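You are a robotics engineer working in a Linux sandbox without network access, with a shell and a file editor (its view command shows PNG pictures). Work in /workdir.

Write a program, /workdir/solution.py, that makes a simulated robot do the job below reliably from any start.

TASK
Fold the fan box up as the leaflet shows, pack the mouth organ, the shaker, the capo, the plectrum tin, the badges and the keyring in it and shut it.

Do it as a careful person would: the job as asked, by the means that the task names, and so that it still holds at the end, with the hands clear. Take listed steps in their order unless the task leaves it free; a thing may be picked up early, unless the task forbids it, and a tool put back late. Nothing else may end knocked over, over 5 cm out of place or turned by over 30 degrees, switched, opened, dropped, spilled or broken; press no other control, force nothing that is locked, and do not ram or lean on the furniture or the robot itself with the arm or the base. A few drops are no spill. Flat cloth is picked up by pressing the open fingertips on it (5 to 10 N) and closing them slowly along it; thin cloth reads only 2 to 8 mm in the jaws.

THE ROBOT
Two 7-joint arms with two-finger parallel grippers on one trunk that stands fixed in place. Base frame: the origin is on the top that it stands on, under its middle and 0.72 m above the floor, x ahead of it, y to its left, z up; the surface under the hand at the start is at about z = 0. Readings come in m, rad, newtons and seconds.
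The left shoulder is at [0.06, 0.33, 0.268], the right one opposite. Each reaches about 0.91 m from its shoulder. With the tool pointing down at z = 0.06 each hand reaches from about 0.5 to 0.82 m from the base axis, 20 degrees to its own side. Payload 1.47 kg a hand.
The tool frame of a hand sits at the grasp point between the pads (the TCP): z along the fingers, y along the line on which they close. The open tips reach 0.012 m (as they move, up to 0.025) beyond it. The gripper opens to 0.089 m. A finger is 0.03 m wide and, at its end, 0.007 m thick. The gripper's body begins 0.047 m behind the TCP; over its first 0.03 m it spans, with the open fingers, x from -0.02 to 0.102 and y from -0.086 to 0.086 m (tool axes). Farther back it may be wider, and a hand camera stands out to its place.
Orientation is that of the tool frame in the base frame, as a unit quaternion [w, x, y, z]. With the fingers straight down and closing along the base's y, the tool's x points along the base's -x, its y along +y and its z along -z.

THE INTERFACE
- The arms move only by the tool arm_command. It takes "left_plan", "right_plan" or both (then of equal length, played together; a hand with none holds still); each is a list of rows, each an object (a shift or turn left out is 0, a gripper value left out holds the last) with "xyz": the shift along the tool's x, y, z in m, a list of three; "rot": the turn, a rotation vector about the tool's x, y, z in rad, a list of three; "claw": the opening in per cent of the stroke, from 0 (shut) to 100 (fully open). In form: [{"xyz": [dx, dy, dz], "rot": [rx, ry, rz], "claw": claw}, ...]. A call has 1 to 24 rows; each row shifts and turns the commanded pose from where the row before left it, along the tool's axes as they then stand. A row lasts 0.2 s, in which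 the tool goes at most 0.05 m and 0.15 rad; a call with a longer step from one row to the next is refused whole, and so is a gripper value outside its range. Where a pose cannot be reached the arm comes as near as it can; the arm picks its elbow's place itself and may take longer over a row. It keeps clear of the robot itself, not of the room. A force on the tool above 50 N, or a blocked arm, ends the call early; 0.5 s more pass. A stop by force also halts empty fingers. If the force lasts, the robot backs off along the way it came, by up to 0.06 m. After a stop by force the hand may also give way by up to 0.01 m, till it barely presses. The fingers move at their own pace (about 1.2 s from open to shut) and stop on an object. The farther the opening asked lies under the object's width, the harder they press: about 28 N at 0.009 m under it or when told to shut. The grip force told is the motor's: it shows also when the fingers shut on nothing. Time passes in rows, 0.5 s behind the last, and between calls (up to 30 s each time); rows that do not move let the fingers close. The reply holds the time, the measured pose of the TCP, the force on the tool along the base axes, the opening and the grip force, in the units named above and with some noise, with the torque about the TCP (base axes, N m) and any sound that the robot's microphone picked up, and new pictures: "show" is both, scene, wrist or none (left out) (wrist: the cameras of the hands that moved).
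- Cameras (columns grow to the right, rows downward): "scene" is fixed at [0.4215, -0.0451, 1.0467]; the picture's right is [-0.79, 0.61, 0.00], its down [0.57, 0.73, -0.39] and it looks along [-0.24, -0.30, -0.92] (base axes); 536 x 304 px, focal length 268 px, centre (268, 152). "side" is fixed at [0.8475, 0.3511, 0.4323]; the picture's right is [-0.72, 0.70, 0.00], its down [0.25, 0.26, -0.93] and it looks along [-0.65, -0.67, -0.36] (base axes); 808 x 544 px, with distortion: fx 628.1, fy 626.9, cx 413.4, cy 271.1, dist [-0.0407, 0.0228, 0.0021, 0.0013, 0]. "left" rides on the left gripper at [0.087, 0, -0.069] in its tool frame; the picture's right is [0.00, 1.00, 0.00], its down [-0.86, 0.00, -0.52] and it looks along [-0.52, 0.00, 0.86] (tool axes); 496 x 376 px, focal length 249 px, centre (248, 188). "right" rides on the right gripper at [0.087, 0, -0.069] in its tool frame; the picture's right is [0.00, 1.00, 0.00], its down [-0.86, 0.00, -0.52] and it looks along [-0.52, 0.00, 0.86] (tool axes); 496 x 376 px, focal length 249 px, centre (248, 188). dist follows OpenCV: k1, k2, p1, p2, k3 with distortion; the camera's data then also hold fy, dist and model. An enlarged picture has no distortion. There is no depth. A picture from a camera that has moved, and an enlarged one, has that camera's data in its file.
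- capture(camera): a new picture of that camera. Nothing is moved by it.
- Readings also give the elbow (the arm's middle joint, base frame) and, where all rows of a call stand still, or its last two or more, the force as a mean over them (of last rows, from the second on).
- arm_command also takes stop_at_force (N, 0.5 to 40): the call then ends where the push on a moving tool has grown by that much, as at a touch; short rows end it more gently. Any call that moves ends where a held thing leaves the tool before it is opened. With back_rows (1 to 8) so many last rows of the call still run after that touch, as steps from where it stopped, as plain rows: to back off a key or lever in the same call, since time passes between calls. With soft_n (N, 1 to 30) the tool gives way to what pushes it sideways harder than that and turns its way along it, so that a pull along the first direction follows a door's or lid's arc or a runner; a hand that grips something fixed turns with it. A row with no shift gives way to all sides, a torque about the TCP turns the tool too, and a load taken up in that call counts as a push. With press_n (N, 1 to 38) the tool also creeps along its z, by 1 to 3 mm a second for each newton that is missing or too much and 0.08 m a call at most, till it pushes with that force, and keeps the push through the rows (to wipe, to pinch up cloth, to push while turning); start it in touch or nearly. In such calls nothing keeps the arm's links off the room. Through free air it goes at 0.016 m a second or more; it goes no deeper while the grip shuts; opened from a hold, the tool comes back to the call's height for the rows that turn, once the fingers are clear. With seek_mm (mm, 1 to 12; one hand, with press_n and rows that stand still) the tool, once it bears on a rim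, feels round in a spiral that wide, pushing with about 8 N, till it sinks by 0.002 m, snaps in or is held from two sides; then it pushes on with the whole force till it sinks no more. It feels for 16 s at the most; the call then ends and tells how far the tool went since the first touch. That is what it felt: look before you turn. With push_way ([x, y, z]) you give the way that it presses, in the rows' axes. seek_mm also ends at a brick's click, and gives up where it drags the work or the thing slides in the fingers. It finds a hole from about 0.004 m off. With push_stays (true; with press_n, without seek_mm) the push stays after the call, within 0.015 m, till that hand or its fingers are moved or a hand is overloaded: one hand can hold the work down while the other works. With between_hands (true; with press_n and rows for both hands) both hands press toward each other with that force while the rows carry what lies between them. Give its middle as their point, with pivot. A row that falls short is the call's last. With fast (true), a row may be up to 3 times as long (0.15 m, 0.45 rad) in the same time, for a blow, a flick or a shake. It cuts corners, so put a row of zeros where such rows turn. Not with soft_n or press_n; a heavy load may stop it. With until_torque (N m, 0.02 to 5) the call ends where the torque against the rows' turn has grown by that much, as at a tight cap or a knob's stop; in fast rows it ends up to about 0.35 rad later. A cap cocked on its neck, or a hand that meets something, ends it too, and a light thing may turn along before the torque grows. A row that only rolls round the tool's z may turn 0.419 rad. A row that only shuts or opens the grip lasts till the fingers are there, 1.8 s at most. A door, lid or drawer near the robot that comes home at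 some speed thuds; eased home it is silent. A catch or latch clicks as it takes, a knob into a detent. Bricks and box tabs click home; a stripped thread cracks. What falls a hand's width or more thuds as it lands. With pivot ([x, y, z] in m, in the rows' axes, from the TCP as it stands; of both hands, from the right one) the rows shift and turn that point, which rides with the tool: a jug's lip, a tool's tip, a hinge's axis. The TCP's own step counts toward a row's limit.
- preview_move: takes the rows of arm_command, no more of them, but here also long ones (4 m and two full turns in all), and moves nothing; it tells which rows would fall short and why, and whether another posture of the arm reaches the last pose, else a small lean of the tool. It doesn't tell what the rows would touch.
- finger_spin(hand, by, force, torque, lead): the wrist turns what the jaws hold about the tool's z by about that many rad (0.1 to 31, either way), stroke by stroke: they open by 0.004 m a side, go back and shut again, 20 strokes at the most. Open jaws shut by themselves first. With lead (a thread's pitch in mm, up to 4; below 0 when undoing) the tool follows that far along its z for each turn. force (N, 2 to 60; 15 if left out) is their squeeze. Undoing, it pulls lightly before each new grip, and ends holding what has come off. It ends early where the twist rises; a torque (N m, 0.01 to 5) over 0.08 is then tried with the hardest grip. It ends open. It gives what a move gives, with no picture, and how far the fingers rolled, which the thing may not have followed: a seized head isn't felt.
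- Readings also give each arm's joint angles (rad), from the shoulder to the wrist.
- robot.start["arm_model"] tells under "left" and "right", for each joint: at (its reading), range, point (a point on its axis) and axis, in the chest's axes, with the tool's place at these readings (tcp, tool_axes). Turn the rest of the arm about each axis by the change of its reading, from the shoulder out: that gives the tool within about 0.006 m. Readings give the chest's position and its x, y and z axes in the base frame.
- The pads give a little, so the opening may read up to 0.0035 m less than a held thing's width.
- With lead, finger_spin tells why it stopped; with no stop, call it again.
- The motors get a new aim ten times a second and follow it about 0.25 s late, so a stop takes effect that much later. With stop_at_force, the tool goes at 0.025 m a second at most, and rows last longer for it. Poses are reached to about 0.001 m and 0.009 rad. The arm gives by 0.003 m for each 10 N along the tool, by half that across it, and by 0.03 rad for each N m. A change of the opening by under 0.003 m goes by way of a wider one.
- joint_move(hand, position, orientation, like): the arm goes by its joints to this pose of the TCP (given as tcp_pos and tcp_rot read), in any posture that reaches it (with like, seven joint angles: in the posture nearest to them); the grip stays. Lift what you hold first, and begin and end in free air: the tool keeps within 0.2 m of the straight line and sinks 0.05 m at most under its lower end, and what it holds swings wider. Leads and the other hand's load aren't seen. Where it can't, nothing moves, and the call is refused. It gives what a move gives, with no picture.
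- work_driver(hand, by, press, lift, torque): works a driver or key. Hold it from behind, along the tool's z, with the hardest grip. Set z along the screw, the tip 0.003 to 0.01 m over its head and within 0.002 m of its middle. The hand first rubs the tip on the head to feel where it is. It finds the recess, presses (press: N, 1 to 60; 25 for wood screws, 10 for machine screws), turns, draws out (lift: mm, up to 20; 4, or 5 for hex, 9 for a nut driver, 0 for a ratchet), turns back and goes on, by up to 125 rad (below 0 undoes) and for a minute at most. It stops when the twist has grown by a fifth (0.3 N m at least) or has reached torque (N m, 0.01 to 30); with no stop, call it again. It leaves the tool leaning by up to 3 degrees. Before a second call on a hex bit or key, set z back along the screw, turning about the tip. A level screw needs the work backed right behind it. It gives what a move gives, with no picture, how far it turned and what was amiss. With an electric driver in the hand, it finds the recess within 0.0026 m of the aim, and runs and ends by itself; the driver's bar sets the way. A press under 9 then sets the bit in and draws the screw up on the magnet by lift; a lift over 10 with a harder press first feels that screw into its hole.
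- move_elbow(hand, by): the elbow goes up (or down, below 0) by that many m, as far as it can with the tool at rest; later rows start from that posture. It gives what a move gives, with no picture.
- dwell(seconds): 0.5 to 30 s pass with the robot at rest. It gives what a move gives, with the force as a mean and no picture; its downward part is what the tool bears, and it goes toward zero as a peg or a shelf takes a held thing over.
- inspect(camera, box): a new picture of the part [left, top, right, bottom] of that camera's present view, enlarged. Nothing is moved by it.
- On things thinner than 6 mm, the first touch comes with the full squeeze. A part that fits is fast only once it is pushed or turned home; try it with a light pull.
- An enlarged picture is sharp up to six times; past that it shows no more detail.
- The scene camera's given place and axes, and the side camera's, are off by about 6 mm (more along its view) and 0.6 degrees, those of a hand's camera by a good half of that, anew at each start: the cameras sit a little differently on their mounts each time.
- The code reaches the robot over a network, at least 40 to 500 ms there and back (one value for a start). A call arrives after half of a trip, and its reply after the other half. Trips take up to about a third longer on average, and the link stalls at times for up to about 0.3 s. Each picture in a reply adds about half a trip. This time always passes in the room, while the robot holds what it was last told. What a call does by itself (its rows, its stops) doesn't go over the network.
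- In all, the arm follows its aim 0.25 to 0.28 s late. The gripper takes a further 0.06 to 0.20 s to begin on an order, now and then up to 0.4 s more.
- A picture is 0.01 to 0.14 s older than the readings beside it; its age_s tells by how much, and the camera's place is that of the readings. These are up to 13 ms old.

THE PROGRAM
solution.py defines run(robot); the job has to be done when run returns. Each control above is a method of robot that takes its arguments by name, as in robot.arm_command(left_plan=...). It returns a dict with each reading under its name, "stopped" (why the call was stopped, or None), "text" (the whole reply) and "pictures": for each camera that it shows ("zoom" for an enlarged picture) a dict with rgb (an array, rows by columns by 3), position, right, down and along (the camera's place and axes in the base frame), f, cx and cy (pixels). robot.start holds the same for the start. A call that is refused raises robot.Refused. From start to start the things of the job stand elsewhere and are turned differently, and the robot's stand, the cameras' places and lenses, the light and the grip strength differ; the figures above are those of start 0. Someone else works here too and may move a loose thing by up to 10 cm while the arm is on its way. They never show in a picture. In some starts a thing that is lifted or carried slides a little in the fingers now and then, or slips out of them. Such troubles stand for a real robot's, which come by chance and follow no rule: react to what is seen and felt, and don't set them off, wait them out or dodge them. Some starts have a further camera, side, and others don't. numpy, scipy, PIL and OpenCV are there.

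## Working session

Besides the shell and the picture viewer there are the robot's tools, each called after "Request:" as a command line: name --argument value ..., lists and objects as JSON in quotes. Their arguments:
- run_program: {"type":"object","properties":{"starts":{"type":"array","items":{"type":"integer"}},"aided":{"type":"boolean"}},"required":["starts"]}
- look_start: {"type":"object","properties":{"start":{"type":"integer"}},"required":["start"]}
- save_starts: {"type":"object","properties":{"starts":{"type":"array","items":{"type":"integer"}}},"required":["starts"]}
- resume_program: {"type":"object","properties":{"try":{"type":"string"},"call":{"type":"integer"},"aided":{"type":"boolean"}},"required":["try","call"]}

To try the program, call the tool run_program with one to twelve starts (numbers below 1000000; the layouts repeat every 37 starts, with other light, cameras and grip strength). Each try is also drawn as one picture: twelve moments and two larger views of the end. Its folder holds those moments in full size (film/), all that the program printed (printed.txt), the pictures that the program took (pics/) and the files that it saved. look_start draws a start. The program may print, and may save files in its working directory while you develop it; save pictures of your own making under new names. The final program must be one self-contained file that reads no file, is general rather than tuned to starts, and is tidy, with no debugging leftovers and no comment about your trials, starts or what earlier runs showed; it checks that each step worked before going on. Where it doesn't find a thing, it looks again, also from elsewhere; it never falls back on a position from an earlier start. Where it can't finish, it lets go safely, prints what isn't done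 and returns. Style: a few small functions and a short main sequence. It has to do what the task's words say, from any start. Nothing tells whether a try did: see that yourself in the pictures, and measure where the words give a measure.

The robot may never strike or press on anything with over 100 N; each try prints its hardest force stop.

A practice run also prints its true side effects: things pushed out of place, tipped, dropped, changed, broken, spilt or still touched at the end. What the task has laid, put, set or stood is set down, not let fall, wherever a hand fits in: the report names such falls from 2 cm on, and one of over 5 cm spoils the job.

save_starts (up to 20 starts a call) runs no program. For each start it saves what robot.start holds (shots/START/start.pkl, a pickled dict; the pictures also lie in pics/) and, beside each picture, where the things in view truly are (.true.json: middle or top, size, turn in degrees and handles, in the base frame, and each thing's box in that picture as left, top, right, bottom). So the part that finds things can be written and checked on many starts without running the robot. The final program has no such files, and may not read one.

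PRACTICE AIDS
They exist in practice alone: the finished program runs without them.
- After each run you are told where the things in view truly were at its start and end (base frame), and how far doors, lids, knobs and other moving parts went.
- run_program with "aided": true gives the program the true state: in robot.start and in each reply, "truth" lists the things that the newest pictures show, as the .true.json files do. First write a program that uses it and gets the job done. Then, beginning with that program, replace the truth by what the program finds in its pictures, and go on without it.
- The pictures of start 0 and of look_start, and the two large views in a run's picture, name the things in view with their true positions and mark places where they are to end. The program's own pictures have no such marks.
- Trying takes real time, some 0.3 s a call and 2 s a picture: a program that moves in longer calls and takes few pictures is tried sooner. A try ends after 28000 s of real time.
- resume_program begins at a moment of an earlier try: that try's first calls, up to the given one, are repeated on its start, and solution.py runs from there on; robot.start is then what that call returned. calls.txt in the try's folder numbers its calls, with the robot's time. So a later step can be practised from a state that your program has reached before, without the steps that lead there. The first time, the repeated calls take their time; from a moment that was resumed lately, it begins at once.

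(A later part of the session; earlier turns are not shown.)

```bash
cd /workdir && sed -n 1400,1700p final.py; cat dev/trace.py
```

```text
    middle = bench.box.local(place.c)[:2]
    extent = abs(turn(Z, place.yaw - bench.box.yaw)[:2, :2]) @ (np.array(item.size[:2]) / 2 - item.corner) + item.corner
    return item in bench.laid and np.linalg.norm(middle - item.slot[:2]) < 0.014 and (abs(middle - (0, 0.004)) + extent < (0.081, 0.086)).all()


def aloft(pose, more=0.0):
    """The pose straight above, at the height at which an item is carried over the walls."""
    return Pose(np.r_[pose.p[:2], 0.105 + more], pose.R, pose.o)


def fits_in(pose, upright):
    """Whether the hand, with its fingers, gets to the pose and away again without touching this upright card."""
    fingers = [(x, y * (pose.o / 2 + 0.006), tip(pose.o) - z) for x in (-0.01, 0.01) for y in (-1, 1) for z in np.arange(0.005, 0.06, 0.01)]
    return (gap(pose.p + np.array(fingers) @ pose.R.T, 0.007, upright, 0.002) > 0
            and all(clears(one, upright) for one in (pose, aloft(pose), lifted(pose, 0.09), lifted(pose, 0.15))))


def opening(bench, item):
    return item.size[1] + (0.01 if in_box(bench, bench.places[item].c) else 0.018)


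def pack_ways(bench, item, frame):
    """Pairs of poses at which the item is taken and set down, and what speaks against each."""
    (length, width, _), place, ways, costs = item.size, bench.places[item], [], []
    upright, bottom = frame.point(bench.box.local([p for p in bench.box.points() if p[2] > 0.01])), bottom_at(bench, place.c)
    if in_box(bench, place.c):
        place = Frame(*frame.point(bench.box.local(place.c))[:2], place.yaw + frame.yaw - bench.box.yaw)
    shifts, turns = ([0], (0, 45, 90, 135)) if length == width else (np.array([0, -0.35, 0.35]) * (length - 0.02), [0])
    for shift, camera, slant in product(shifts, (1, -1), (0, -12, 12, -22, 22, -32, 32)):
        grips = [tips_at(np.array([shift, 0, 0.004]), leaning(camera, slant, lean), width) for lean in (0, -10, 10)]
        puts = [slot_of(item, frame, flip).pose(moved(grips[0], CARD * Z)) for flip in (0, 180) if grips[0].R[2, 0] > -0.45]
        blocked = [not fits_in(put, upright) for put in puts]
        for turned, grip in product(turns, grips):
            take = Frame(*place.c[:2], place.yaw + turned).pose(moved(grip, bottom * Z))
            cost = 0.08 * tilt(grips[0]) + 0.5 * abs(shift) + 0.1 * abs(grip.R[2, 1]) + 0.1 * (not fits_in(take._replace(o=opening(bench, item)), upright))
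            cost += 0.01 * sum(np.linalg.norm(take.p - before.p) < 0.007 and take.R[:, 0] @ before.R[:, 0] > 0.99 for before in bench.tried)
            ways += [(take, put) for put in puts]
            costs += [cost + one for one in blocked]
    return ways, np.array(costs)


def carry_arc(bench, hand, postures, o):
    """Poses on the way through the postures: higher where the item tilts, and drawn toward the arm's foot
    till a slipping item would land on the desk."""
    arm, arcs = bench.planner.arms[hand], []
    p, R = arm.forward(postures)[:2]
    dips, bow = 0.09 * np.linalg.norm(R[:, 2] - R[0, 2], axis=1), sin(np.linspace(0, 180, len(p)))[:, None]
    for pull in (0, 0.15, 0.3, 0.45):
        arc = [aloft(Pose(point, turned, None), dip) for point, turned, dip in zip(p + pull * bow * (arm.foot - p), R, dips)]
        q, room = arm.solve(np.array([pose.p for pose in arc]), R, postures, 8)
        if not pull or np.minimum(room, bench.planner.clearance(hand, q, np.full(len(q), o))[0])[1:-1].min() > ROOM:
            arcs.append((bench.desk.depth(bench.desk.top, [pose.p for pose in arc]).clip(0, 0.06).mean() - 0.005 * pull, arc[1:-1]))
    return max(arcs, key=lambda a: a[0])[1]


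def plan_pack(item, bench, frame):
    """The plan for taking the item, and the arc on which it is carried to the box."""
    if item not in bench.places:
        return Plan(None, None, None, 1.0), None
    planner, (ways, costs), best = bench.planner, pack_ways(bench, item, frame), []
    things, lid = planner.things, [[*frame.point(p), 0.01] for p in bench.box.local(bench.box.points()[::3]) if p[2] > 0.06]
    planner.things, o = np.vstack([bench.desk.sheet_balls, *lid]), item.size[1] + 0.016
    for hand in HANDS:
        (first, taking, *_), (last, putting, *_) = (
            planner.rate(hand, [[one._replace(o=o) for one in (aloft(pose), pose, lifted(pose))] for pose in poses]) for poses in zip(*ways))
        postures = np.linspace(first, last, 11)
        carrying = planner.clearance(hand, postures.reshape(-1, 7), np.full(postures.size // 7, o))[0].reshape(11, -1).min(0)
        room = np.min([taking, putting, carrying], 0) - (costs >= 1)
        score = planner.worth(room) - costs - 0.001 * abs(last - first)[:, 6]
        best.append((score.max(), Plan(hand, score.argmax(), first[score.argmax()], room[score.argmax()]), postures[:, score.argmax()]))
    _, plan, postures = max(best, key=lambda b: b[0])
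    arc, planner.things = carry_arc(bench, plan.hand, postures, o), things
    return plan, arc


def make_sure(bench, item, hand):
    """Corrects the item's place from close above it; only a little along the view, where its end may pass for more of its top."""
    before, along = bench.places[item], unit(bench.arms.aim[hand].R[:, 0] * [1, 1, 0])
    score, place = spot(bench, bench.picture(hand), item, before.c, 0.05, 1)
    if score < FAINTLY or np.linalg.norm(place.c - before.c) > 0.024:
        raise Trouble('the %s has been moved' % item.name)
    off = (place.c - before.c) @ along
    middle = place.c - along * (off - np.clip(off, -0.003, 0.003))
    bench.places[item] = Frame(*middle[:2], before.yaw + (place.yaw - before.yaw + 90) % 180 - 90)


def take_up(bench, item, plan):
    """Grips the item; returns the poses at which it is taken and is to be set down."""
    arms, hand, (take, _), o = bench.arms, plan.hand, pack_ways(bench, item, bench.box)[0][plan.index], opening(bench, item)
    arms.park(other_hand(hand))
    arms.over(plan, take._replace(o=OPEN))
    arms.go(hand, lifted(take)._replace(o=None))
    bench.tried.append(take)
    make_sure(bench, item, hand)
    take, put = pack_ways(bench, item, bench.box)[0][plan.index]
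    bench.laid.discard(item)
    arms.grip(hand, o)
    arms.go(hand, lifted(take, take.p[2] + (0.06 if in_box(bench, take.p) else 0.03))._replace(o=o))
    if arms.move(hand, take._replace(o=o), stop_at_force=6):
        arms.shift(hand, 0.002 * Z)
    if arms.aim[hand].p[2] > take.p[2] + 0.024 or abs(arms.grip(hand, 0) - item.size[1]) > 0.007:
        arms.grip(hand, o)
        raise Trouble('the fingers missed the %s' % item.name)
    return take, put


def set_down(arms, hand, pose):
    """Lowers the held item till it bears on something; tells whether that is at the pose's height."""
    why = arms.move(hand, moved(pose, -0.002 * Z), carrying=True, stop_at_force=4)
    if 'left the tool' in (why or '') or arms.pose(hand).o < 0.012:
        raise Trouble('an item has slipped from the %s hand' % hand)
    return arms.pose(hand).p[2] < pose.p[2] + 0.012


def pack(item, bench):
    """Carries the item to its slot; if the box has been moved or the slot is taken, it is brought back."""
    arms, (plan, arc) = bench.arms, plan_pack(item, bench, bench.box)
    hand, (take, put) = plan.hand, (pose._replace(o=None) for pose in take_up(bench, item, plan))
    way = [aloft(take), *arc, aloft(put)]
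    try:
        arms.go(hand, way, carrying=True)
        if agreement([bench.picture(hand)], bench.box, 8) < 0.5 or not set_down(arms, hand, put):
            arms.go(hand, way[::-1], carrying=True)
            set_down(arms, hand, take)
            raise Trouble('the slot for the %s is not free' % item.name)
    finally:
        bench.let_go[item] = arms.pose(hand).p * [1, 1, 0]
        arms.grip(hand, max(arms.pose(hand).o, item.size[1] - 0.002) + 0.008)
    bench.laid.add(item)
    arms.rise(hand)
    view = bench.picture(hand)
    box = fit([view], bench.box, reaches=(8, 4, 2))
    if agreement([view], box) < 0.6:
        raise Trouble('the box has been moved')
    bench.know(box)
    bench.places = {}
    for one in bench.laid:
        spot(bench, view, one, slot_of(one, box).c, 0.02, 0.5)


# ---------------------------------------------------------------- shutting

def tuck_ways():
    """Shut fingertips stand before the box while its lid is swung over. Then, astride the lid's front crease,
    one fingertip lowers the lid while the other tucks the flap in."""
    def rear(wall, lid):
        return on_lid(wall, lid, 0, -0.018, CARD / 2)

    def astride(lid, flap):
        chord = rear(88, lid) - on_lid(88, lid, flap, 0.026, CARD / 2)
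        return rear(88, lid), np.degrees(np.arctan2(chord[2], chord[1])), round(np.linalg.norm(chord), 4)

    def way(camera, slant):
        stop = against(np.array([0, -0.0915, 0.025]), Y, leaning(camera, slant, 30), -0.002)
        strokes = [[finger_at(point, 1, leaning(camera, slant, lean), o) for point, lean, o in stroke] for stroke in (take, tuck, home)]
        return [[moved(stop, -0.025 * Y), stop], [moved(stop, 0.18 * Z - 0.025 * Y), lifted(strokes[0][0], 0.21)]] + strokes
    take = [astride(lid, flap) for lid, flap in ((54, 62), (64, 55))]
    tuck = [astride(lid, flap) for lid, flap in ((66, 62), (69, 77), (72, 93), (74, 108), (78, 108), (81, 108))]
    home = [(rear(89, lid), lean, 0.036) for lid, lean in ((82, 20), (85, 5), (91, 0))]
    return [way(camera, slant) for camera in (1, -1) for slant in (0, -15, 15)]


def swing_ways():
    """Shut fingertips swing the lid over from behind, and then stand behind the back wall."""
    steps = ((15, 0, 0.163), (28, 4, 0.163), (40, 7, 0.163), (52, 10, 0.158), (64, 12, 0.143), (76, 14, 0.125),
             (86, 18, 0.108), (88, 30, 0.105), (88, 45, 0.105), (88, 60, 0.105))
    turns = [turn(Y, slant) @ down(camera, Y, 35) for camera in (X, -X, Y) for slant in (0, -15, 15, -30, 30)]
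    return [[[Pose(on_lid(wall, lid, 0, s - 0.1731, 0.011) - R[:, 2] * tip(0), R, 0) for wall, lid, s in steps],
             [against(np.array([0, 0.0925, 0.03]), -Y, R)]] for R in turns]


def plan_shut(tucks, swings, bench, frame):
    costs = 0.03 * np.add.outer([tilt(way[-1][-1]) for way in tucks], [tilt(way[0][0]) for way in swings])
    return bench.planner.together([[frame.pose(pose) for pose in outline(way)] for way in tucks],
                                  [[frame.pose(pose) for pose in [lifted(swing[0]), *swing[::3], *stop]] for swing, stop in swings], costs, 2)


def shut(tucks, swings, bench):
    arms, back, (work, hold) = bench.arms, bench.box.R @ Y, plan_shut(tucks, swings, bench, bench.box)
    before, (up, over), take, tuck, home, swing, (stop,) = ([bench.box.pose(pose) for pose in stroke] for stroke in tucks[work.index] + swings[hold.index])
    bench.approach(work, before[0])
    arms.go(work.hand, before[1], step=0.006)
    bench.approach(hold, moved(swing[0], back * 0.03), other_holds=True)
    arms.go(hold.hand, swing, step=0.015)
    arms.go(work.hand, [before[0], up, over], rest=4)
    arms.go(work.hand, take, step=0.015)
    arms.go(hold.hand, [moved(swing[-1], 0.12 * back), moved(stop, back * 0.025)])
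    arms.go(hold.hand, stop, step=0.006, rest=2)
    for pose in tuck + home:
        arms.go(work.hand, pose, step=0.008, rest=2)
        if np.linalg.norm(arms.force(work.hand)) > 20:
            raise Trouble('the lid jams')
    if arms.force(work.hand)[2] < 6:
        bench.pressed.add('lid')
    arms.rise(work.hand)
    arms.shift(hold.hand, back * 0.02, step=0.006)


# ---------------------------------------------------------------- the job

def fold(name, job, act, least, choices=None):
    """The step that is done once the named panel stands at the least angle."""
    return Step(name, name, lambda bench, frame: bench.plan(job, frame), lambda bench: act(bench, job, name),
                lambda bench: bench.box[name] > least, choices or [angles(name, 0, 130)])


def flap(name, width, along, inside, least):
    ears = [ear for ear, panel in PANELS.items() if panel.parent == name]
    choices = [crossed(angles(name, 0, 130), [dict.fromkeys(ears, angle) for angle in (0, -20, -40)[:len(ears) + 1]])]
    return fold(name, scoop_job(name, width, along, inside, round_crease(0, 96, width - 0.008)), scoop, least, choices)


def ear_choices(name):
    return [crossed(angles(name, -50, 110, 8), angles(PANELS[name].parent, 74, 94, 10))]


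def once_more(name, job, act, least):
    """The step in which a panel that has sprung back a little is pressed again."""
    return fold(name, job, act, least)._replace(done=lambda bench: name in bench.pressed and bench.box[name] > least)


def before(following, step):
    """The step, with little room at places where its raised panel would bar the box's way to the following one."""
    def plan(bench, frame):
        (work, hold), ahead = step.plan(bench, frame), copy(bench)
        ahead.box = bench.box.at(frame).folded({step.panel: 45})
        barred = work.room > 0.005 and ahead.station([following], 30, 0.045, 0.005)[0] < 0.005
        return work._replace(room=0.004 + work.room / 20) if barred else work, hold
    return step._replace(plan=plan)


def stages():
    """The steps in the leaflet's order; within a stage the order is free. The gifts are gone through again before the lid."""
    def both(panel):
        return ['right ' + panel, 'left ' + panel]
    rolls = [{'rim': rim, 'inner wall': inner} for rim, inner in ((0, 0), (15, 0), (50, 0), (45, 60), (85, 95))]
    fronts = [crossed(angles('front wall', 0, 96), rolls)]
    lids = crossed(angles('back wall', 0, 90, 10), crossed(angles('lid', 0, 90, 10), [{'flap': 45}]))
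    backs = [lids + [{'back wall': 89, 'lid': 92, 'flap': angle} for angle in (60, 88)], angles('flap', 20, 110)]
    front = scoop_job('front wall', 0.1055, (0,), (0.15, 0.2), round_crease(0, 96, 0.098, 0.078), 0.085, 48)
    packing = [Step(item.name, 'floor', partial(plan_pack, item), partial(pack, item), partial(is_packed, item=item), None) for item in ITEMS]
    back = fold('back wall', back_job(), raise_back, 0, backs)._replace(done=lambda bench: bench.box['back wall'] + bench.box['lid'] > 27)
    ways = tuck_ways(), swing_ways()
    return [[flap(name, 0.051, (-0.05, 0, 0.05), (0.115, 0.14), 80) for name in both('side')],
            *([fold(name, ear_job(name), fold_ear, 68, ear_choices(name)) for name in both(ear)] for ear in ('front ear', 'back ear')),
            [fold('front wall', front, partial(scoop, newtons=14), 28, fronts)],
            [fold('inner wall', curl_job(), curl, 0, fronts)._replace(done=lambda bench: bench.box['rim'] + bench.box['inner wall'] > 33)],
            [once_more(name, square_job(name), square, 80) for name in both('side')],
            [fold('front wall', lock_job(), lock, 0, fronts)._replace(
                name='tabs', done=lambda bench: bench.box.rolled() and bench.arms.heard.count('click') >= 2)],
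            [once_more(name, ear_job(name, 65, 166, (0.01, 0.04), np.vstack([RIM, standing(LOCKED)])), press_ear, 80) for name in both('back ear')],
            [before(back, flap(name, 0.0425, (-0.014, 0.016, 0.046), (0.085, 0.115), 86)) for name in both('wing')],
            [before(back, flap('flap', 0.0425, (-0.03, 0, 0.03), (0.115, 0.14), 28))],
            [back],
            *([step] for step in packing),
            packing,
            [Step('lid', 'floor', partial(plan_shut, *ways), partial(shut, *ways),
                  lambda bench: 'lid' in bench.pressed and bench.box['back wall'] + bench.box['lid'] > 170, backs)]]


def work_through(bench, stage, later):
    """Does a step of the stage, or makes room for one, and looks at what came of it, till all are done."""
    trouble, unseen = 'the card does not stay', None
    for _ in range(6 + 3 * len(stage)):
        try:
            if unseen is not None:
                bench.look(unseen)
            rooms = sorted(((step.plan(bench, bench.box)[0].room, step) for step in stage if not step.done(bench)), key=lambda r: -r[0])
            if not rooms:
                return
            (room, step), unseen = rooms[0], ()
            room *= bench.leeway(bench.box)[0] > -0.01
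            if room > ROOM or not bench.make_room([step for _, step in rooms] + later, room):
                unseen = step.choices
                step.act(bench)
        except Trouble as error:
            trouble, unseen = error, unseen or ()
            for hand in HANDS:
                with suppress(Trouble):
                    bench.arms.park(hand)
    raise Trouble(trouble)


def run(robot):
    bench, todo = Bench(robot), stages()
    try:
        bench.survey()
        while todo:
            work_through(bench, todo[0], sum(todo[1:], []))
            todo.pop(0)
    except Trouble as trouble:
        print('Stopped, because %s. Not done: %s.' % (trouble, ', '.join(dict.fromkeys(step.name for step in sum(todo, [])))))
    for hand in HANDS:
        with suppress(Trouble):
            bench.arms.rise(hand)


# ================================================================ development overlay
import time as _time, pickle as _pickle, traceback as _tb
from PIL import Image
np.set_printoptions(suppress=True, precision=4, linewidth=200)
_F, _B, TRUTH, _T0 = [], [], {}, _time.time()
SHORT = {n: ''.join(w[0] for w in n.split()) for n in NAMES}; SHORT.update({'lid': 'lid', 'flap': 'flap', 'rim': 'rim'})
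TRUE_NAME = {'rim': 'wall top', 'flap': 'lid flap', 'left wing': 'left lid wing', 'right wing': 'right lid wing'}
def log(*a, loud=False):
    if not _F: _F.append(open('log.txt', 'w'))
    s = 't%4.0f n%3d ' % (_B[0].arms.reading['time'] if _B else 0, _N[0]) + ' '.join(str(x) for x in a)
    _F[0].write(s + '\n'); _F[0].flush()
    if loud: print(s[:150])
_N = [0]
def _wrap(owner, name, after=None, before=None):
    table = globals() if owner is None else None
    f = table[name] if table else getattr(owner, name)
    def g(*a, **k):
        if before: before(*a, **k)
        r = f(*a, **k)
        if after: after(r, *a, **k)
        return r
    table.__setitem__(name, g) if table else setattr(owner, name, g)
Frame.__repr__ = lambda f: '(%.4f, %.4f, %.1f)' % (f.c[0], f.c[1], f.yaw)
def _trouble(self, *a): Exception.__init__(self, *a); log('TROUBLE', *a)
Trouble.__init__ = _trouble
_wrap(Bench, '__init__', after=lambda r, b, robot: _B.append(b))
def _called(r, arms, control, **k):
    _N[0] += 1
    for t in r.get('truth') or []: TRUTH[t['name']] = dict(t, n=_N[0])
    for l in r['text'].split('\n'):
        if 'heard' in l or 'short' in l: log('     ', l[:200])
    if r.get('stopped'): log('      stopped', [x for x in k if 'plan' in x] or control, r['stopped'][:160])
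    if control in ('arm_command', 'joint_move'):
        _C.append('n%d t%.0f %s %s ' % (_N[0], r['time'], control[:5], [x[0] + str(len(v)) for x, v in k.items() if 'plan' in x] or k['hand'][0]) + ' | '.join(
            '%s p%s F%s o%.4f' % (h[0], np.array(r[h + '_tcp_pos']), arms.force(h), r[h + '_opening']) for h in HANDS) + '\n')
        open('moves.txt', 'a').write(_C[-1])
_C = []
_wrap(Arms, 'call', after=_called)
_V, _D = [], []
def _pic(view, bench, hand): _V.append((_N[0], hand, view))
_wrap(Bench, 'picture', after=_pic)
def _overlay(view, box):
    im = view.picture['rgb'].copy(); m, k, px, n, off, c = seen_edges(view, box, 3)
    for p, o, cc in zip(px.round().astype(int), off, c): im[p[1], p[0]] = (255, 255, 0) if cc > 0.2 else (255, 0, 0)
    return im
def _known(r, bench, box):
    t = TRUTH.get('fan box'); fresh = lambda t: t and t['n'] > _N[0] - 3
    s = ' '.join('%s=%.0f' % (SHORT[n], box[n]) + ('/%.0f' % tt['now'] if fresh(tt) else '') for n in NAMES[1:]
                 for tt in [TRUTH.get('fan box ' + TRUE_NAME.get(n, n))] if abs(box[n]) > 3 or fresh(tt) and abs(tt['now']) > 3)
    views = [v for n, h, v in _V[-2:] if n > _N[0] - 2]
    log('  box', box, 'agree %.2f' % agreement(views, box) if views else '', '' if not fresh(t) else 'err %s %.1f' % (((box.c - t['centre'])[:2] * 1000).round(1), (box.yaw - t['yaw'] + 180) % 360 - 180), s)
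    if views: Image.fromarray(np.hstack([_overlay(v, box) for v in views])).save('%04d_look.jpg' % _N[0], quality=92)
    _pickle.dump(dict(box=(*box.c[:2], box.yaw, box.angles), lenses={h: tuple(l) for h, l in bench.lenses.items()}, desk=None if _D else _D.append(1) or bench.desk.__dict__, squared=bench.pressed, heard=bench.arms.heard,
                      places={i.name: (*p.c[:2], p.yaw) for i, p in bench.places.items()}, truth=TRUTH,
                      views=[(h, v.picture, v.clear.astype(np.float16)) for n, h, v in _V[-2:]]), open('%04d_state.pkl' % _N[0], 'wb'))
    del _V[:-2]
_wrap(Bench, 'know', after=_known)
def _planned(r, bench, job, *a):
    pass
def _reach(bench, job, *a):
    w, h = bench.plan(job, bench.box); log('  plan', w.hand, w.index, h and h.index, 'room %.3f' % w.room)
_wrap(None, 'hold_and_reach', before=_reach)
_wrap(None, 'work_through', before=lambda b, stage, later: log('STAGE', [s.name for s in stage], 'real %.0f' % (_time.time() - _T0)))
_wrap(Bench, 'station', after=lambda r, b, steps, *a: log('  station', [s.name for s in steps], '%.3f' % r[0], r[1] and r[1][-1], 'real %.0f' % (_time.time() - _T0)))
_wrap(None, 'push_edge', after=lambda r, b, hand, *a: log('    edge', r and round(r, 4), b.arms.force(hand)))
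_wrap(None, 'find_item', after=lambda r, v, item, *a: log('    item', item.name, '%.2f' % r[0], r[1], TRUTH.get(item.name, {}).get('centre', ''), TRUTH.get(item.name, {}).get('yaw', '')))
_wrap(None, 'take_up', before=lambda b, item, plan: log('  take', item.name, plan.hand, plan.index, 'room %.3f' % plan.room))
_wrap(Bench, 'check', after=lambda r, b, hand, reach: log('    check %d %.2f' % (reach, agreement([_V[-1][2]], b.box, reach))))
_wrap(Arms, 'route', after=lambda r, arms, hand, q: len(r) != 1 and log('    route', hand, len(r)))
_wrap(None, 'set_down', before=lambda arms, hand, pose: log('    over %.2f' % agreement([_V[-1][2]], _B[0].box, 8)), after=lambda r, arms, hand, pose: log('    set down', r, '%.4f' % (arms.pose(hand).p[2] - pose.p[2])))
_run = run
def run(robot):
    try: _run(robot)
    except Exception: log(_tb.format_exc()); print(_tb.format_exc()[-600:])
    log('END real %.0f' % (_time.time() - _T0), loud=True)
```

Request:
run_program --starts '[7,4,8,3,13,19]' --aided true

```text
start 7: the program ran to its end; ended at 1667 s after 819 calls; force stops 0; side effects: none; picture: runs/068_start7/film.png
truly, at the start (base frame, m): fan box middle [0.294, 0.227, 0.002], turned 34.0 degrees; mouth organ middle [0.414, -0.222, 0.019], turned 73.0 degrees; fan box inside top [0.293, 0.228, 0.003], turned 34.0 degrees; shaker middle [0.263, -0.171, 0.018], turned 74.0 degrees; capo middle [0.338, -0.197, 0.017], turned 69.0 degrees; plectrum tin middle [0.45, -0.118, 0.016], turned 68.0 degrees; badges middle [0.298, -0.067, 0.017], turned 71.0 degrees; keyring middle [0.374, -0.092, 0.018], turned 75.0 degrees; gift board middle [0.353, -0.154, 0.004], turned 71.0 degrees; fan box front wall middle [0.359, 0.13, 0.002], turned to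 -0.0 degrees (shut 90.0, open 0.0); fan box wall top middle [0.375, 0.106, 0.002], turned to -0.0 degrees (shut 90.0, open 0.0); fan box inner wall middle [0.391, 0.082, 0.002], turned to 0.0 degrees (shut 90.0, open 0.0); fan box right front ear middle [0.461, 0.197, 0.002], turned to -0.0 degrees (shut 90.0, open 0.0); fan box left front ear middle [0.258, 0.061, 0.002], turned to -0.0 degrees (shut 90.0, open 0.0); fan box right side middle [0.395, 0.295, 0.002], turned to 0.0 degrees (shut 90.0, open 0.0); fan box left side middle [0.193, 0.159, 0.002], turned to 0.0 degrees (shut 90.0, open 0.0)
truly, at the end (base frame, m): fan box middle [0.379, 0.118, 0.002], turned -28.0 degrees; mouth organ middle [0.341, 0.17, 0.014], turned -118.0 degrees; fan box inside top [0.38, 0.119, 0.003], turned -28.0 degrees; shaker middle [0.362, 0.086, 0.013], turned 63.0 degrees; capo middle [0.392, 0.158, 0.012], turned 62.0 degrees; plectrum tin middle [0.404, 0.055, 0.011], turned 62.0 degrees; badges middle [0.44, 0.125, 0.012], turned 133.0 degrees; keyring middle [0.305, 0.098, 0.013], turned 62.0 degrees; fan box lid middle [0.382, 0.124, 0.05], turned to 94.0 degrees (shut 90.0, open 0.0); fan box wall top middle [0.338, 0.04, 0.053], turned to 81.1 degrees (shut 90.0, open 0.0); fan box inner wall middle [0.34, 0.043, 0.028], turned to 98.0 degrees (shut 90.0, open 0.0); fan box lid flap middle [0.342, 0.047, 0.026], turned to 85.8 degrees (shut 90.0, open 0.0); fan box front wall middle [0.336, 0.037, 0.027], turned to 89.5 degrees (shut 90.0, open 0.0); fan box back wall middle [0.422, 0.2, 0.027], turned to 87.7 degrees (shut 90.0, open 0.0); fan box left lid wing middle [0.303, 0.163, 0.03], turned to 99.9 degrees (shut 90.0, open 0.0); fan box left front ear middle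 [0.278, 0.071, 0.027], turned to 89.6 degrees (shut 90.0, open 0.0)
truly, parts that move: fan box front wall turns from 90 (shut) to 0 (open) degrees: -0 at the start, -1 to 90.6 on the way, 89.5 at the end; fan box wall top turns from 90 (shut) to 0 (open) degrees: -0 at the start, -0 to 97.5 on the way, 81.1 at the end; fan box inner wall turns from 90 (shut) to 0 (open) degrees: 0 at the start, -1.3 to 109.3 on the way, 98 at the end; fan box right front ear turns from 90 (shut) to 0 (open) degrees: -0 at the start, -78.9 to 161.5 on the way, 89.6 at the end; fan box left front ear turns from 90 (shut) to 0 (open) degrees: -0 at the start, -78.9 to 161.8 on the way, 89.6 at the end; fan box right side turns from 90 (shut) to 0 (open) degrees: 0 at the start, 0 to 161.4 on the way, 90.1 at the end; fan box left side turns from 90 (shut) to 0 (open) degrees: 0 at the start, 0 to 161.4 on the way, 89.8 at the end; fan box right lid wing turns from 90 (shut) to 0 (open) degrees: 0 at the start, 0 to 172 on the way, 98.9 at the end
t1666 n819 END real 1931

start 4: the program ran to its end; ended at 2319 s after 922 calls; force stops 0; side effects: none; picture: runs/068_start4/film.png
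truly, at the start (base frame, m): fan box middle [0.215, 0.153, 0.002], turned -154.0 degrees; mouth organ middle [0.14, 0.469, 0.019], turned 42.0 degrees; fan box inside top [0.216, 0.151, 0.003], turned -154.0 degrees; shaker middle [0.038, 0.592, 0.018], turned 43.0 degrees; capo middle [0.089, 0.531, 0.017], turned 38.0 degrees; plectrum tin middle [0.225, 0.54, 0.016], turned 37.0 degrees; badges middle [0.122, 0.663, 0.017], turned 40.0 degrees; keyring middle [0.173, 0.601, 0.018], turned 44.0 degrees; box leaflet middle [0.56, 0.038, 0.133], turned -81.0 degrees; fan box left back ear middle [0.376, 0.102, 0.002], turned to 0.0 degrees (shut 90.0, open 0.0); fan box left lid wing middle [0.419, -0.006, 0.002], turned to 0.0 degrees (shut 90.0, open 0.0); fan box left side middle [0.325, 0.207, 0.002], turned to 0.0 degrees (shut 90.0, open 0.0); fan box lid middle [0.317, -0.053, 0.002], turned to 0.0 degrees (shut 90.0, open 0.0); fan box back wall middle [0.267, 0.048, 0.002], turned to -0.0 degrees (shut 90.0, open 0.0); fan box lid flap middle [0.364, -0.149, 0.002], turned to 0.0 degrees (shut 90.0, open 0.0); gift board middle [0.123, 0.56, 0.004], turned 40.0 degrees
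truly, at the end (base frame, m): fan box middle [0.32, 0.041, 0.002], turned 166.0 degrees; mouth organ middle [0.367, -0.003, 0.014], turned 76.0 degrees; fan box inside top [0.319, 0.04, 0.003], turned 166.0 degrees; capo middle [0.316, -0.003, 0.012], turned 76.0 degrees; plectrum tin middle [0.284, 0.099, 0.011], turned -105.0 degrees; badges middle [0.264, 0.021, 0.012], turned -110.0 degrees; keyring middle [0.39, 0.08, 0.013], turned 75.0 degrees; fan box wall top middle [0.342, 0.127, 0.053], turned to 81.9 degrees (shut 90.0, open 0.0); fan box lid middle [0.318, 0.034, 0.05], turned to 93.9 degrees (shut 90.0, open 0.0); fan box inner wall middle [0.341, 0.123, 0.028], turned to 97.3 degrees (shut 90.0, open 0.0); fan box lid flap middle [0.34, 0.119, 0.027], turned to 85.9 degrees (shut 90.0, open 0.0); fan box front wall middle [0.342, 0.13, 0.027], turned to 89.5 degrees (shut 90.0, open 0.0); fan box right front ear middle [0.277, 0.144, 0.027], turned to 89.6 degrees (shut 90.0, open 0.0); fan box right lid wing middle [0.233, 0.059, 0.03], turned to 101.4 degrees (shut 90.0, open 0.0); fan box left back ear middle [0.364, -0.061, 0.027], turned to 89.5 degrees (shut 90.0, open 0.0); fan box back wall middle [0.297, -0.049, 0.027], turned to 87.7 degrees (shut 90.0, open 0.0)
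truly, parts that move: fan box left back ear turns from 90 (shut) to 0 (open) degrees: 0 at the start, -78.8 to 166.4 on the way, 89.5 at the end; fan box left lid wing turns from 90 (shut) to 0 (open) degrees: 0 at the start, 0 to 172 on the way, 101.3 at the end; fan box left side turns from 90 (shut) to 0 (open) degrees: 0 at the start, 0 to 161.3 on the way, 89.6 at the end; fan box lid turns from 90 (shut) to 0 (open) degrees: 0 at the start, -0.1 to 93.9 on the way, 93.9 at the end; fan box back wall turns from 90 (shut) to 0 (open) degrees: -0 at the start, -0.2 to 90.5 on the way, 87.7 at the end; fan box lid flap turns from 90 (shut) to 0 (open) degrees: 0 at the start, 0 to 100.1 on the way, 85.9 at the end; fan box left front ear turns from 90 (shut) to 0 (open) degrees: -0 at the start, -78.9 to 156.9 on the way, 89.6 at the end; fan box inner wall turns from 90 (shut) to 0 (open) degrees: 0 at the start, -1.6 to 109.8 on the way, 97.3 at the end
t2318 n922 END real 2454

start 8: the program ran to its end; ended at 1541 s after 810 calls; force stops 0; side effects: none; picture: runs/068_start8/film.png
truly, at the start (base frame, m): fan box middle [0.159, 0.137, 0.002], turned -7.0 degrees; mouth organ middle [0.244, -0.353, 0.019], turned 18.0 degrees; fan box inside top [0.159, 0.139, 0.003], turned -7.0 degrees; shaker middle [0.199, -0.2, 0.018], turned 19.0 degrees; capo middle [0.222, -0.277, 0.017], turned 14.0 degrees; plectrum tin middle [0.35, -0.323, 0.016], turned 13.0 degrees; badges middle [0.305, -0.169, 0.017], turned 16.0 degrees; keyring middle [0.327, -0.246, 0.018], turned 20.0 degrees; fan box right front ear middle [0.266, 0.006, 0.002], turned to -0.0 degrees (shut 90.0, open 0.0); fan box right side middle [0.28, 0.122, 0.002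], turned to 0.0 degrees (shut 90.0, open 0.0); gift board middle [0.265, -0.264, 0.004], turned 16.0 degrees; fan box inner wall middle [0.138, -0.036, 0.002], turned to 0.0 degrees (shut 90.0, open 0.0); fan box wall top middle [0.141, -0.008, 0.002], turned to -0.0 degrees (shut 90.0, open 0.0); fan box front wall middle [0.145, 0.021, 0.002], turned to -0.0 degrees (shut 90.0, open 0.0); fan box right back ear middle [0.294, 0.238, 0.002], turned to 0.0 degrees (shut 90.0, open 0.0)
truly, at the end (base frame, m): fan box middle [0.358, -0.011, 0.002], turned 0.0 degrees; mouth organ middle [0.299, 0.013, 0.014], turned -90.0 degrees; fan box inside top [0.358, -0.009, 0.003], turned 0.0 degrees; shaker middle [0.358, -0.048, 0.013], turned 91.0 degrees; capo middle [0.351, 0.032, 0.012], turned -90.0 degrees; plectrum tin middle [0.41, -0.053, 0.011], turned 90.0 degrees; badges middle [0.407, 0.026, 0.012], turned 16.0 degrees; keyring middle [0.301, -0.067, 0.013], turned 90.0 degrees; fan box wall top middle [0.357, -0.099, 0.053], turned to 81.1 degrees (shut 90.0, open 0.0); fan box lid middle [0.358, -0.004, 0.05], turned to 93.8 degrees (shut 90.0, open 0.0); fan box inner wall middle [0.357, -0.096, 0.029], turned to 98.0 degrees (shut 90.0, open 0.0); fan box lid flap middle [0.357, -0.091, 0.027], turned to 86.0 degrees (shut 90.0, open 0.0); fan box front wall middle [0.357, -0.103, 0.027], turned to 89.5 degrees (shut 90.0, open 0.0); fan box right front ear middle [0.425, -0.1, 0.027], turned to 89.6 degrees (shut 90.0, open 0.0); fan box right lid wing middle [0.446, -0.007, 0.031], turned to 100.7 degrees (shut 90.0, open 0.0); fan box back wall middle [0.358, 0.082, 0.027], turned to 87.7 degrees (shut 90.0, open 0.0)
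truly, parts that move: fan box right front ear turns from 90 (shut) to 0 (open) degrees: -0 at the start, -78.9 to 157.3 on the way, 89.6 at the end; fan box right side turns from 90 (shut) to 0 (open) degrees: 0 at the start, 0 to 161.5 on the way, 89.9 at the end; fan box inner wall turns from 90 (shut) to 0 (open) degrees: 0 at the start, 0 to 109.8 on the way, 98 at the end; fan box wall top turns from 90 (shut) to 0 (open) degrees: -0 at the start, -0 to 97.3 on the way, 81.1 at the end; fan box front wall turns from 90 (shut) to 0 (open) degrees: -0 at the start, -0.1 to 90.6 on the way, 89.5 at the end; fan box right back ear turns from 90 (shut) to 0 (open) degrees: 0 at the start, -78.9 to 163.6 on the way, 89.5 at the end; fan box right lid wing turns from 90 (shut) to 0 (open) degrees: 0 at the start, 0 to 172 on the way, 100.7 at the end; fan box lid flap turns from 90 (shut) to 0 (open) degrees: 0 at the start, 0 to 111 on the way, 86 at the end
t1540 n810 END real 1717

start 3: the program ran to its end; ended at 1713 s after 790 calls; force stops 0; side effects: none; picture: runs/068_start3/film.png
truly, at the start (base frame, m): fan box middle [0.213, 0.114, 0.002], turned 8.0 degrees; mouth organ middle [0.344, -0.306, 0.019], turned 74.0 degrees; fan box inside top [0.212, 0.115, 0.003], turned 8.0 degrees; shaker middle [0.192, -0.257, 0.018], turned 75.0 degrees; capo middle [0.268, -0.282, 0.017], turned 70.0 degrees; plectrum tin middle [0.378, -0.201, 0.016], turned 69.0 degrees; badges middle [0.226, -0.152, 0.017], turned 72.0 degrees; keyring middle [0.302, -0.177, 0.018], turned 76.0 degrees; fan box right front ear middle [0.349, 0.013, 0.002], turned to -0.0 degrees (shut 90.0, open 0.0); fan box right side middle [0.334, 0.13, 0.002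], turned to 0.0 degrees (shut 90.0, open 0.0); gift board middle [0.282, -0.239, 0.004], turned 72.0 degrees; fan box inner wall middle [0.235, -0.059, 0.002], turned to -0.0 degrees (shut 90.0, open 0.0); fan box wall top middle [0.232, -0.031, 0.002], turned to -0.0 degrees (shut 90.0, open 0.0); fan box front wall middle [0.228, -0.002, 0.002], turned to -0.0 degrees (shut 90.0, open 0.0); fan box right back ear middle [0.318, 0.246, 0.002], turned to 0.0 degrees (shut 90.0, open 0.0)
truly, at the end (base frame, m): fan box middle [0.359, 0.037, 0.002], turned -9.0 degrees; mouth organ middle [0.305, 0.073, 0.014], turned 81.0 degrees; fan box inside top [0.359, 0.039, 0.003], turned -9.0 degrees; shaker middle [0.351, -0.001, 0.013], turned 82.0 degrees; capo middle [0.359, 0.082, 0.012], turned 81.0 degrees; plectrum tin middle [0.404, -0.012, 0.011], turned 81.0 degrees; badges middle [0.414, 0.064, 0.012], turned 108.0 degrees; keyring middle [0.293, -0.006, 0.013], turned 81.0 degrees; fan box wall top middle [0.344, -0.05, 0.053], turned to 81.3 degrees (shut 90.0, open 0.0); fan box lid middle [0.36, 0.044, 0.05], turned to 93.7 degrees (shut 90.0, open 0.0); fan box inner wall middle [0.345, -0.046, 0.028], turned to 97.8 degrees (shut 90.0, open 0.0); fan box lid flap middle [0.346, -0.042, 0.027], turned to 86.1 degrees (shut 90.0, open 0.0); fan box front wall middle [0.344, -0.053, 0.027], turned to 89.5 degrees (shut 90.0, open 0.0); fan box right front ear middle [0.411, -0.061, 0.027], turned to 89.6 degrees (shut 90.0, open 0.0); fan box right lid wing middle [0.446, 0.027, 0.031], turned to 101.2 degrees (shut 90.0, open 0.0); fan box back wall middle [0.374, 0.129, 0.027], turned to 87.7 degrees (shut 90.0, open 0.0)
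truly, parts that move: fan box right front ear turns from 90 (shut) to 0 (open) degrees: -0 at the start, -78.7 to 157.1 on the way, 89.6 at the end; fan box right side turns from 90 (shut) to 0 (open) degrees: 0 at the start, 0 to 161.1 on the way, 89.9 at the end; fan box inner wall turns from 90 (shut) to 0 (open) degrees: -0 at the start, -1.6 to 109.9 on the way, 97.8 at the end; fan box wall top turns from 90 (shut) to 0 (open) degrees: -0 at the start, -0 to 97.7 on the way, 81.3 at the end; fan box front wall turns from 90 (shut) to 0 (open) degrees: -0 at the start, -1.3 to 90.6 on the way, 89.5 at the end; fan box right back ear turns from 90 (shut) to 0 (open) degrees: 0 at the start, -78.6 to 164.8 on the way, 89.5 at the end; fan box right lid wing turns from 90 (shut) to 0 (open) degrees: 0 at the start, 0 to 172 on the way, 101.2 at the end; fan box lid flap turns from 90 (shut) to 0 (open) degrees: 0 at the start, 0 to 105.5 on the way, 86.1 at the end
t1711 n790 END real 1796

start 13: the program ran to its end; ended at 1508 s after 769 calls; force stops 0; side effects: none; picture: runs/068_start13/film.png
truly, at the start (base frame, m): fan box middle [0.28, 0.147, 0.002], turned -31.0 degrees; mouth organ middle [0.329, -0.302, 0.019], turned 14.0 degrees; fan box inside top [0.281, 0.148, 0.003], turned -31.0 degrees; shaker middle [0.296, -0.146, 0.018], turned 15.0 degrees; capo middle [0.312, -0.224, 0.017], turned 10.0 degrees; plectrum tin middle [0.437, -0.279, 0.016], turned 9.0 degrees; badges middle [0.404, -0.123, 0.017], turned 12.0 degrees; keyring middle [0.42, -0.201, 0.018], turned 16.0 degrees; fan box right side middle [0.385, 0.084, 0.002], turned to 0.0 degrees (shut 90.0, open 0.0); fan box right front ear middle [0.324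, -0.017, 0.002], turned to -0.0 degrees (shut 90.0, open 0.0); fan box right back ear middle [0.445, 0.183, 0.002], turned to 0.0 degrees (shut 90.0, open 0.0); gift board middle [0.356, -0.215, 0.004], turned 12.0 degrees; fan box front wall middle [0.22, 0.047, 0.002], turned to -0.0 degrees (shut 90.0, open 0.0); fan box wall top middle [0.205, 0.022, 0.002], turned to -0.0 degrees (shut 90.0, open 0.0); fan box inner wall middle [0.19, -0.002, 0.002], turned to -0.0 degrees (shut 90.0, open 0.0); fan box back wall middle [0.341, 0.247, 0.002], turned to -0.0 degrees (shut 90.0, open 0.0)
truly, at the end (base frame, m): fan box middle [0.381, 0.08, 0.002], turned -34.0 degrees; mouth organ middle [0.347, 0.137, 0.014], turned -124.0 degrees; fan box inside top [0.382, 0.082, 0.003], turned -34.0 degrees; shaker middle [0.359, 0.052, 0.013], turned 56.0 degrees; capo middle [0.396, 0.119, 0.012], turned 56.0 degrees; plectrum tin middle [0.397, 0.016, 0.011], turned 55.0 degrees; badges middle [0.442, 0.082, 0.012], turned 68.0 degrees; keyring middle [0.305, 0.07, 0.013], turned 55.0 degrees; fan box wall top middle [0.331, 0.007, 0.053], turned to 80.9 degrees (shut 90.0, open 0.0); fan box lid middle [0.385, 0.086, 0.051], turned to 93.6 degrees (shut 90.0, open 0.0); fan box inner wall middle [0.333, 0.01, 0.029], turned to 98.2 degrees (shut 90.0, open 0.0); fan box lid flap middle [0.335, 0.014, 0.028], turned to 86.2 degrees (shut 90.0, open 0.0); fan box front wall middle [0.329, 0.005, 0.027], turned to 89.5 degrees (shut 90.0, open 0.0); fan box back wall middle [0.433, 0.157, 0.027], turned to 87.7 degrees (shut 90.0, open 0.0); fan box right lid wing middle [0.456, 0.034, 0.031], turned to 100.5 degrees (shut 90.0, open 0.0); fan box right front ear middle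 [0.386, -0.031, 0.027], turned to 89.6 degrees (shut 90.0, open 0.0)
truly, parts that move: fan box right side turns from 90 (shut) to 0 (open) degrees: 0 at the start, 0 to 161.3 on the way, 89.8 at the end; fan box right front ear turns from 90 (shut) to 0 (open) degrees: -0 at the start, -78.9 to 156.5 on the way, 89.6 at the end; fan box right back ear turns from 90 (shut) to 0 (open) degrees: 0 at the start, -78.9 to 162.8 on the way, 89.5 at the end; fan box front wall turns from 90 (shut) to 0 (open) degrees: -0 at the start, -1.2 to 90.6 on the way, 89.5 at the end; fan box wall top turns from 90 (shut) to 0 (open) degrees: -0 at the start, -0 to 98.2 on the way, 80.9 at the end; fan box inner wall turns from 90 (shut) to 0 (open) degrees: -0 at the start, -1.6 to 110.5 on the way, 98.2 at the end; fan box back wall turns from 90 (shut) to 0 (open) degrees: -0 at the start, -0.7 to 90.5 on the way, 87.7 at the end; fan box left lid wing turns from 90 (shut) to 0 (open) degrees: 0 at the start, 0 to 172 on the way, 99.9 at the end
t1508 n769 END real 1605

start 19: the program ran to its end; ended at 1827 s after 819 calls; force stops 0; side effects: none; picture: runs/068_start19/film.png
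truly, at the start (base frame, m): fan box middle [0.242, 0.218, 0.002], turned -163.0 degrees; mouth organ middle [0.288, 0.566, 0.019], turned 123.0 degrees; fan box inside top [0.243, 0.217, 0.003], turned -163.0 degrees; shaker middle [0.15, 0.485, 0.018], turned 124.0 degrees; capo middle [0.219, 0.526, 0.017], turned 119.0 degrees; plectrum tin middle [0.232, 0.661, 0.016], turned 118.0 degrees; badges middle [0.094, 0.58, 0.017], turned 121.0 degrees; keyring middle [0.163, 0.62, 0.018], turned 125.0 degrees; box leaflet middle [0.573, 0.023, 0.133], turned -104.0 degrees; fan box left lid wing middle [0.416, 0.028, 0.002], turned to 0.0 degrees (shut 90.0, open 0.0); fan box left back ear middle [0.393, 0.142, 0.002], turned to 0.0 degrees (shut 90.0, open 0.0); fan box lid middle [0.308, -0.001, 0.002], turned to 0.0 degrees (shut 90.0, open 0.0); fan box back wall middle [0.276, 0.106, 0.002], turned to -0.0 degrees (shut 90.0, open 0.0); fan box left side middle [0.359, 0.253, 0.002], turned to 0.0 degrees (shut 90.0, open 0.0); fan box lid flap middle [0.339, -0.104, 0.002], turned to 0.0 degrees (shut 90.0, open 0.0); gift board middle [0.196, 0.564, 0.004], turned 121.0 degrees
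truly, at the end (base frame, m): fan box middle [0.321, 0.002, 0.002], turned 158.0 degrees; mouth organ middle [0.365, -0.043, 0.014], turned 68.0 degrees; fan box inside top [0.32, 0.0, 0.003], turned 158.0 degrees; shaker middle [0.336, 0.04, 0.013], turned -111.0 degrees; capo middle [0.31, -0.043, 0.012], turned 69.0 degrees; plectrum tin middle [0.286, 0.057, 0.011], turned 69.0 degrees; badges middle [0.264, -0.012, 0.012], turned 8.0 degrees; keyring middle [0.394, 0.032, 0.013], turned 68.0 degrees; fan box wall top middle [0.353, 0.084, 0.053], turned to 81.7 degrees (shut 90.0, open 0.0); fan box lid middle [0.318, -0.005, 0.053], turned to 92.3 degrees (shut 90.0, open 0.0); fan box lid flap middle [0.35, 0.077, 0.032], turned to 87.4 degrees (shut 90.0, open 0.0); fan box inner wall middle [0.352, 0.081, 0.028], turned to 97.4 degrees (shut 90.0, open 0.0); fan box front wall middle [0.354, 0.087, 0.027], turned to 89.5 degrees (shut 90.0, open 0.0); fan box right lid wing middle [0.237, 0.031, 0.033], turned to 100.8 degrees (shut 90.0, open 0.0); fan box right side middle [0.231, 0.037, 0.027], turned to 90.1 degrees (shut 90.0, open 0.0); fan box left front ear middle [0.416, 0.059, 0.027], turned to 89.6 degrees (shut 90.0, open 0.0)
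truly, parts that move: fan box left lid wing turns from 90 (shut) to 0 (open) degrees: 0 at the start, 0 to 172 on the way, 100.7 at the end; fan box left back ear turns from 90 (shut) to 0 (open) degrees: 0 at the start, -78.9 to 165.6 on the way, 89.5 at the end; fan box lid turns from 90 (shut) to 0 (open) degrees: 0 at the start, -0.2 to 92.3 on the way, 92.3 at the end; fan box back wall turns from 90 (shut) to 0 (open) degrees: -0 at the start, -0.3 to 90.5 on the way, 87.6 at the end; fan box left side turns from 90 (shut) to 0 (open) degrees: 0 at the start, 0 to 161.5 on the way, 89.2 at the end; fan box lid flap turns from 90 (shut) to 0 (open) degrees: 0 at the start, 0 to 100.6 on the way, 87.4 at the end; fan box right lid wing turns from 90 (shut) to 0 (open) degrees: 0 at the start, 0 to 172 on the way, 100.8 at the end; fan box left front ear turns from 90 (shut) to 0 (open) degrees: -0 at the start, -78.9 to 155.5 on the way, 89.6 at the end
t1826 n819 END real 1981
```

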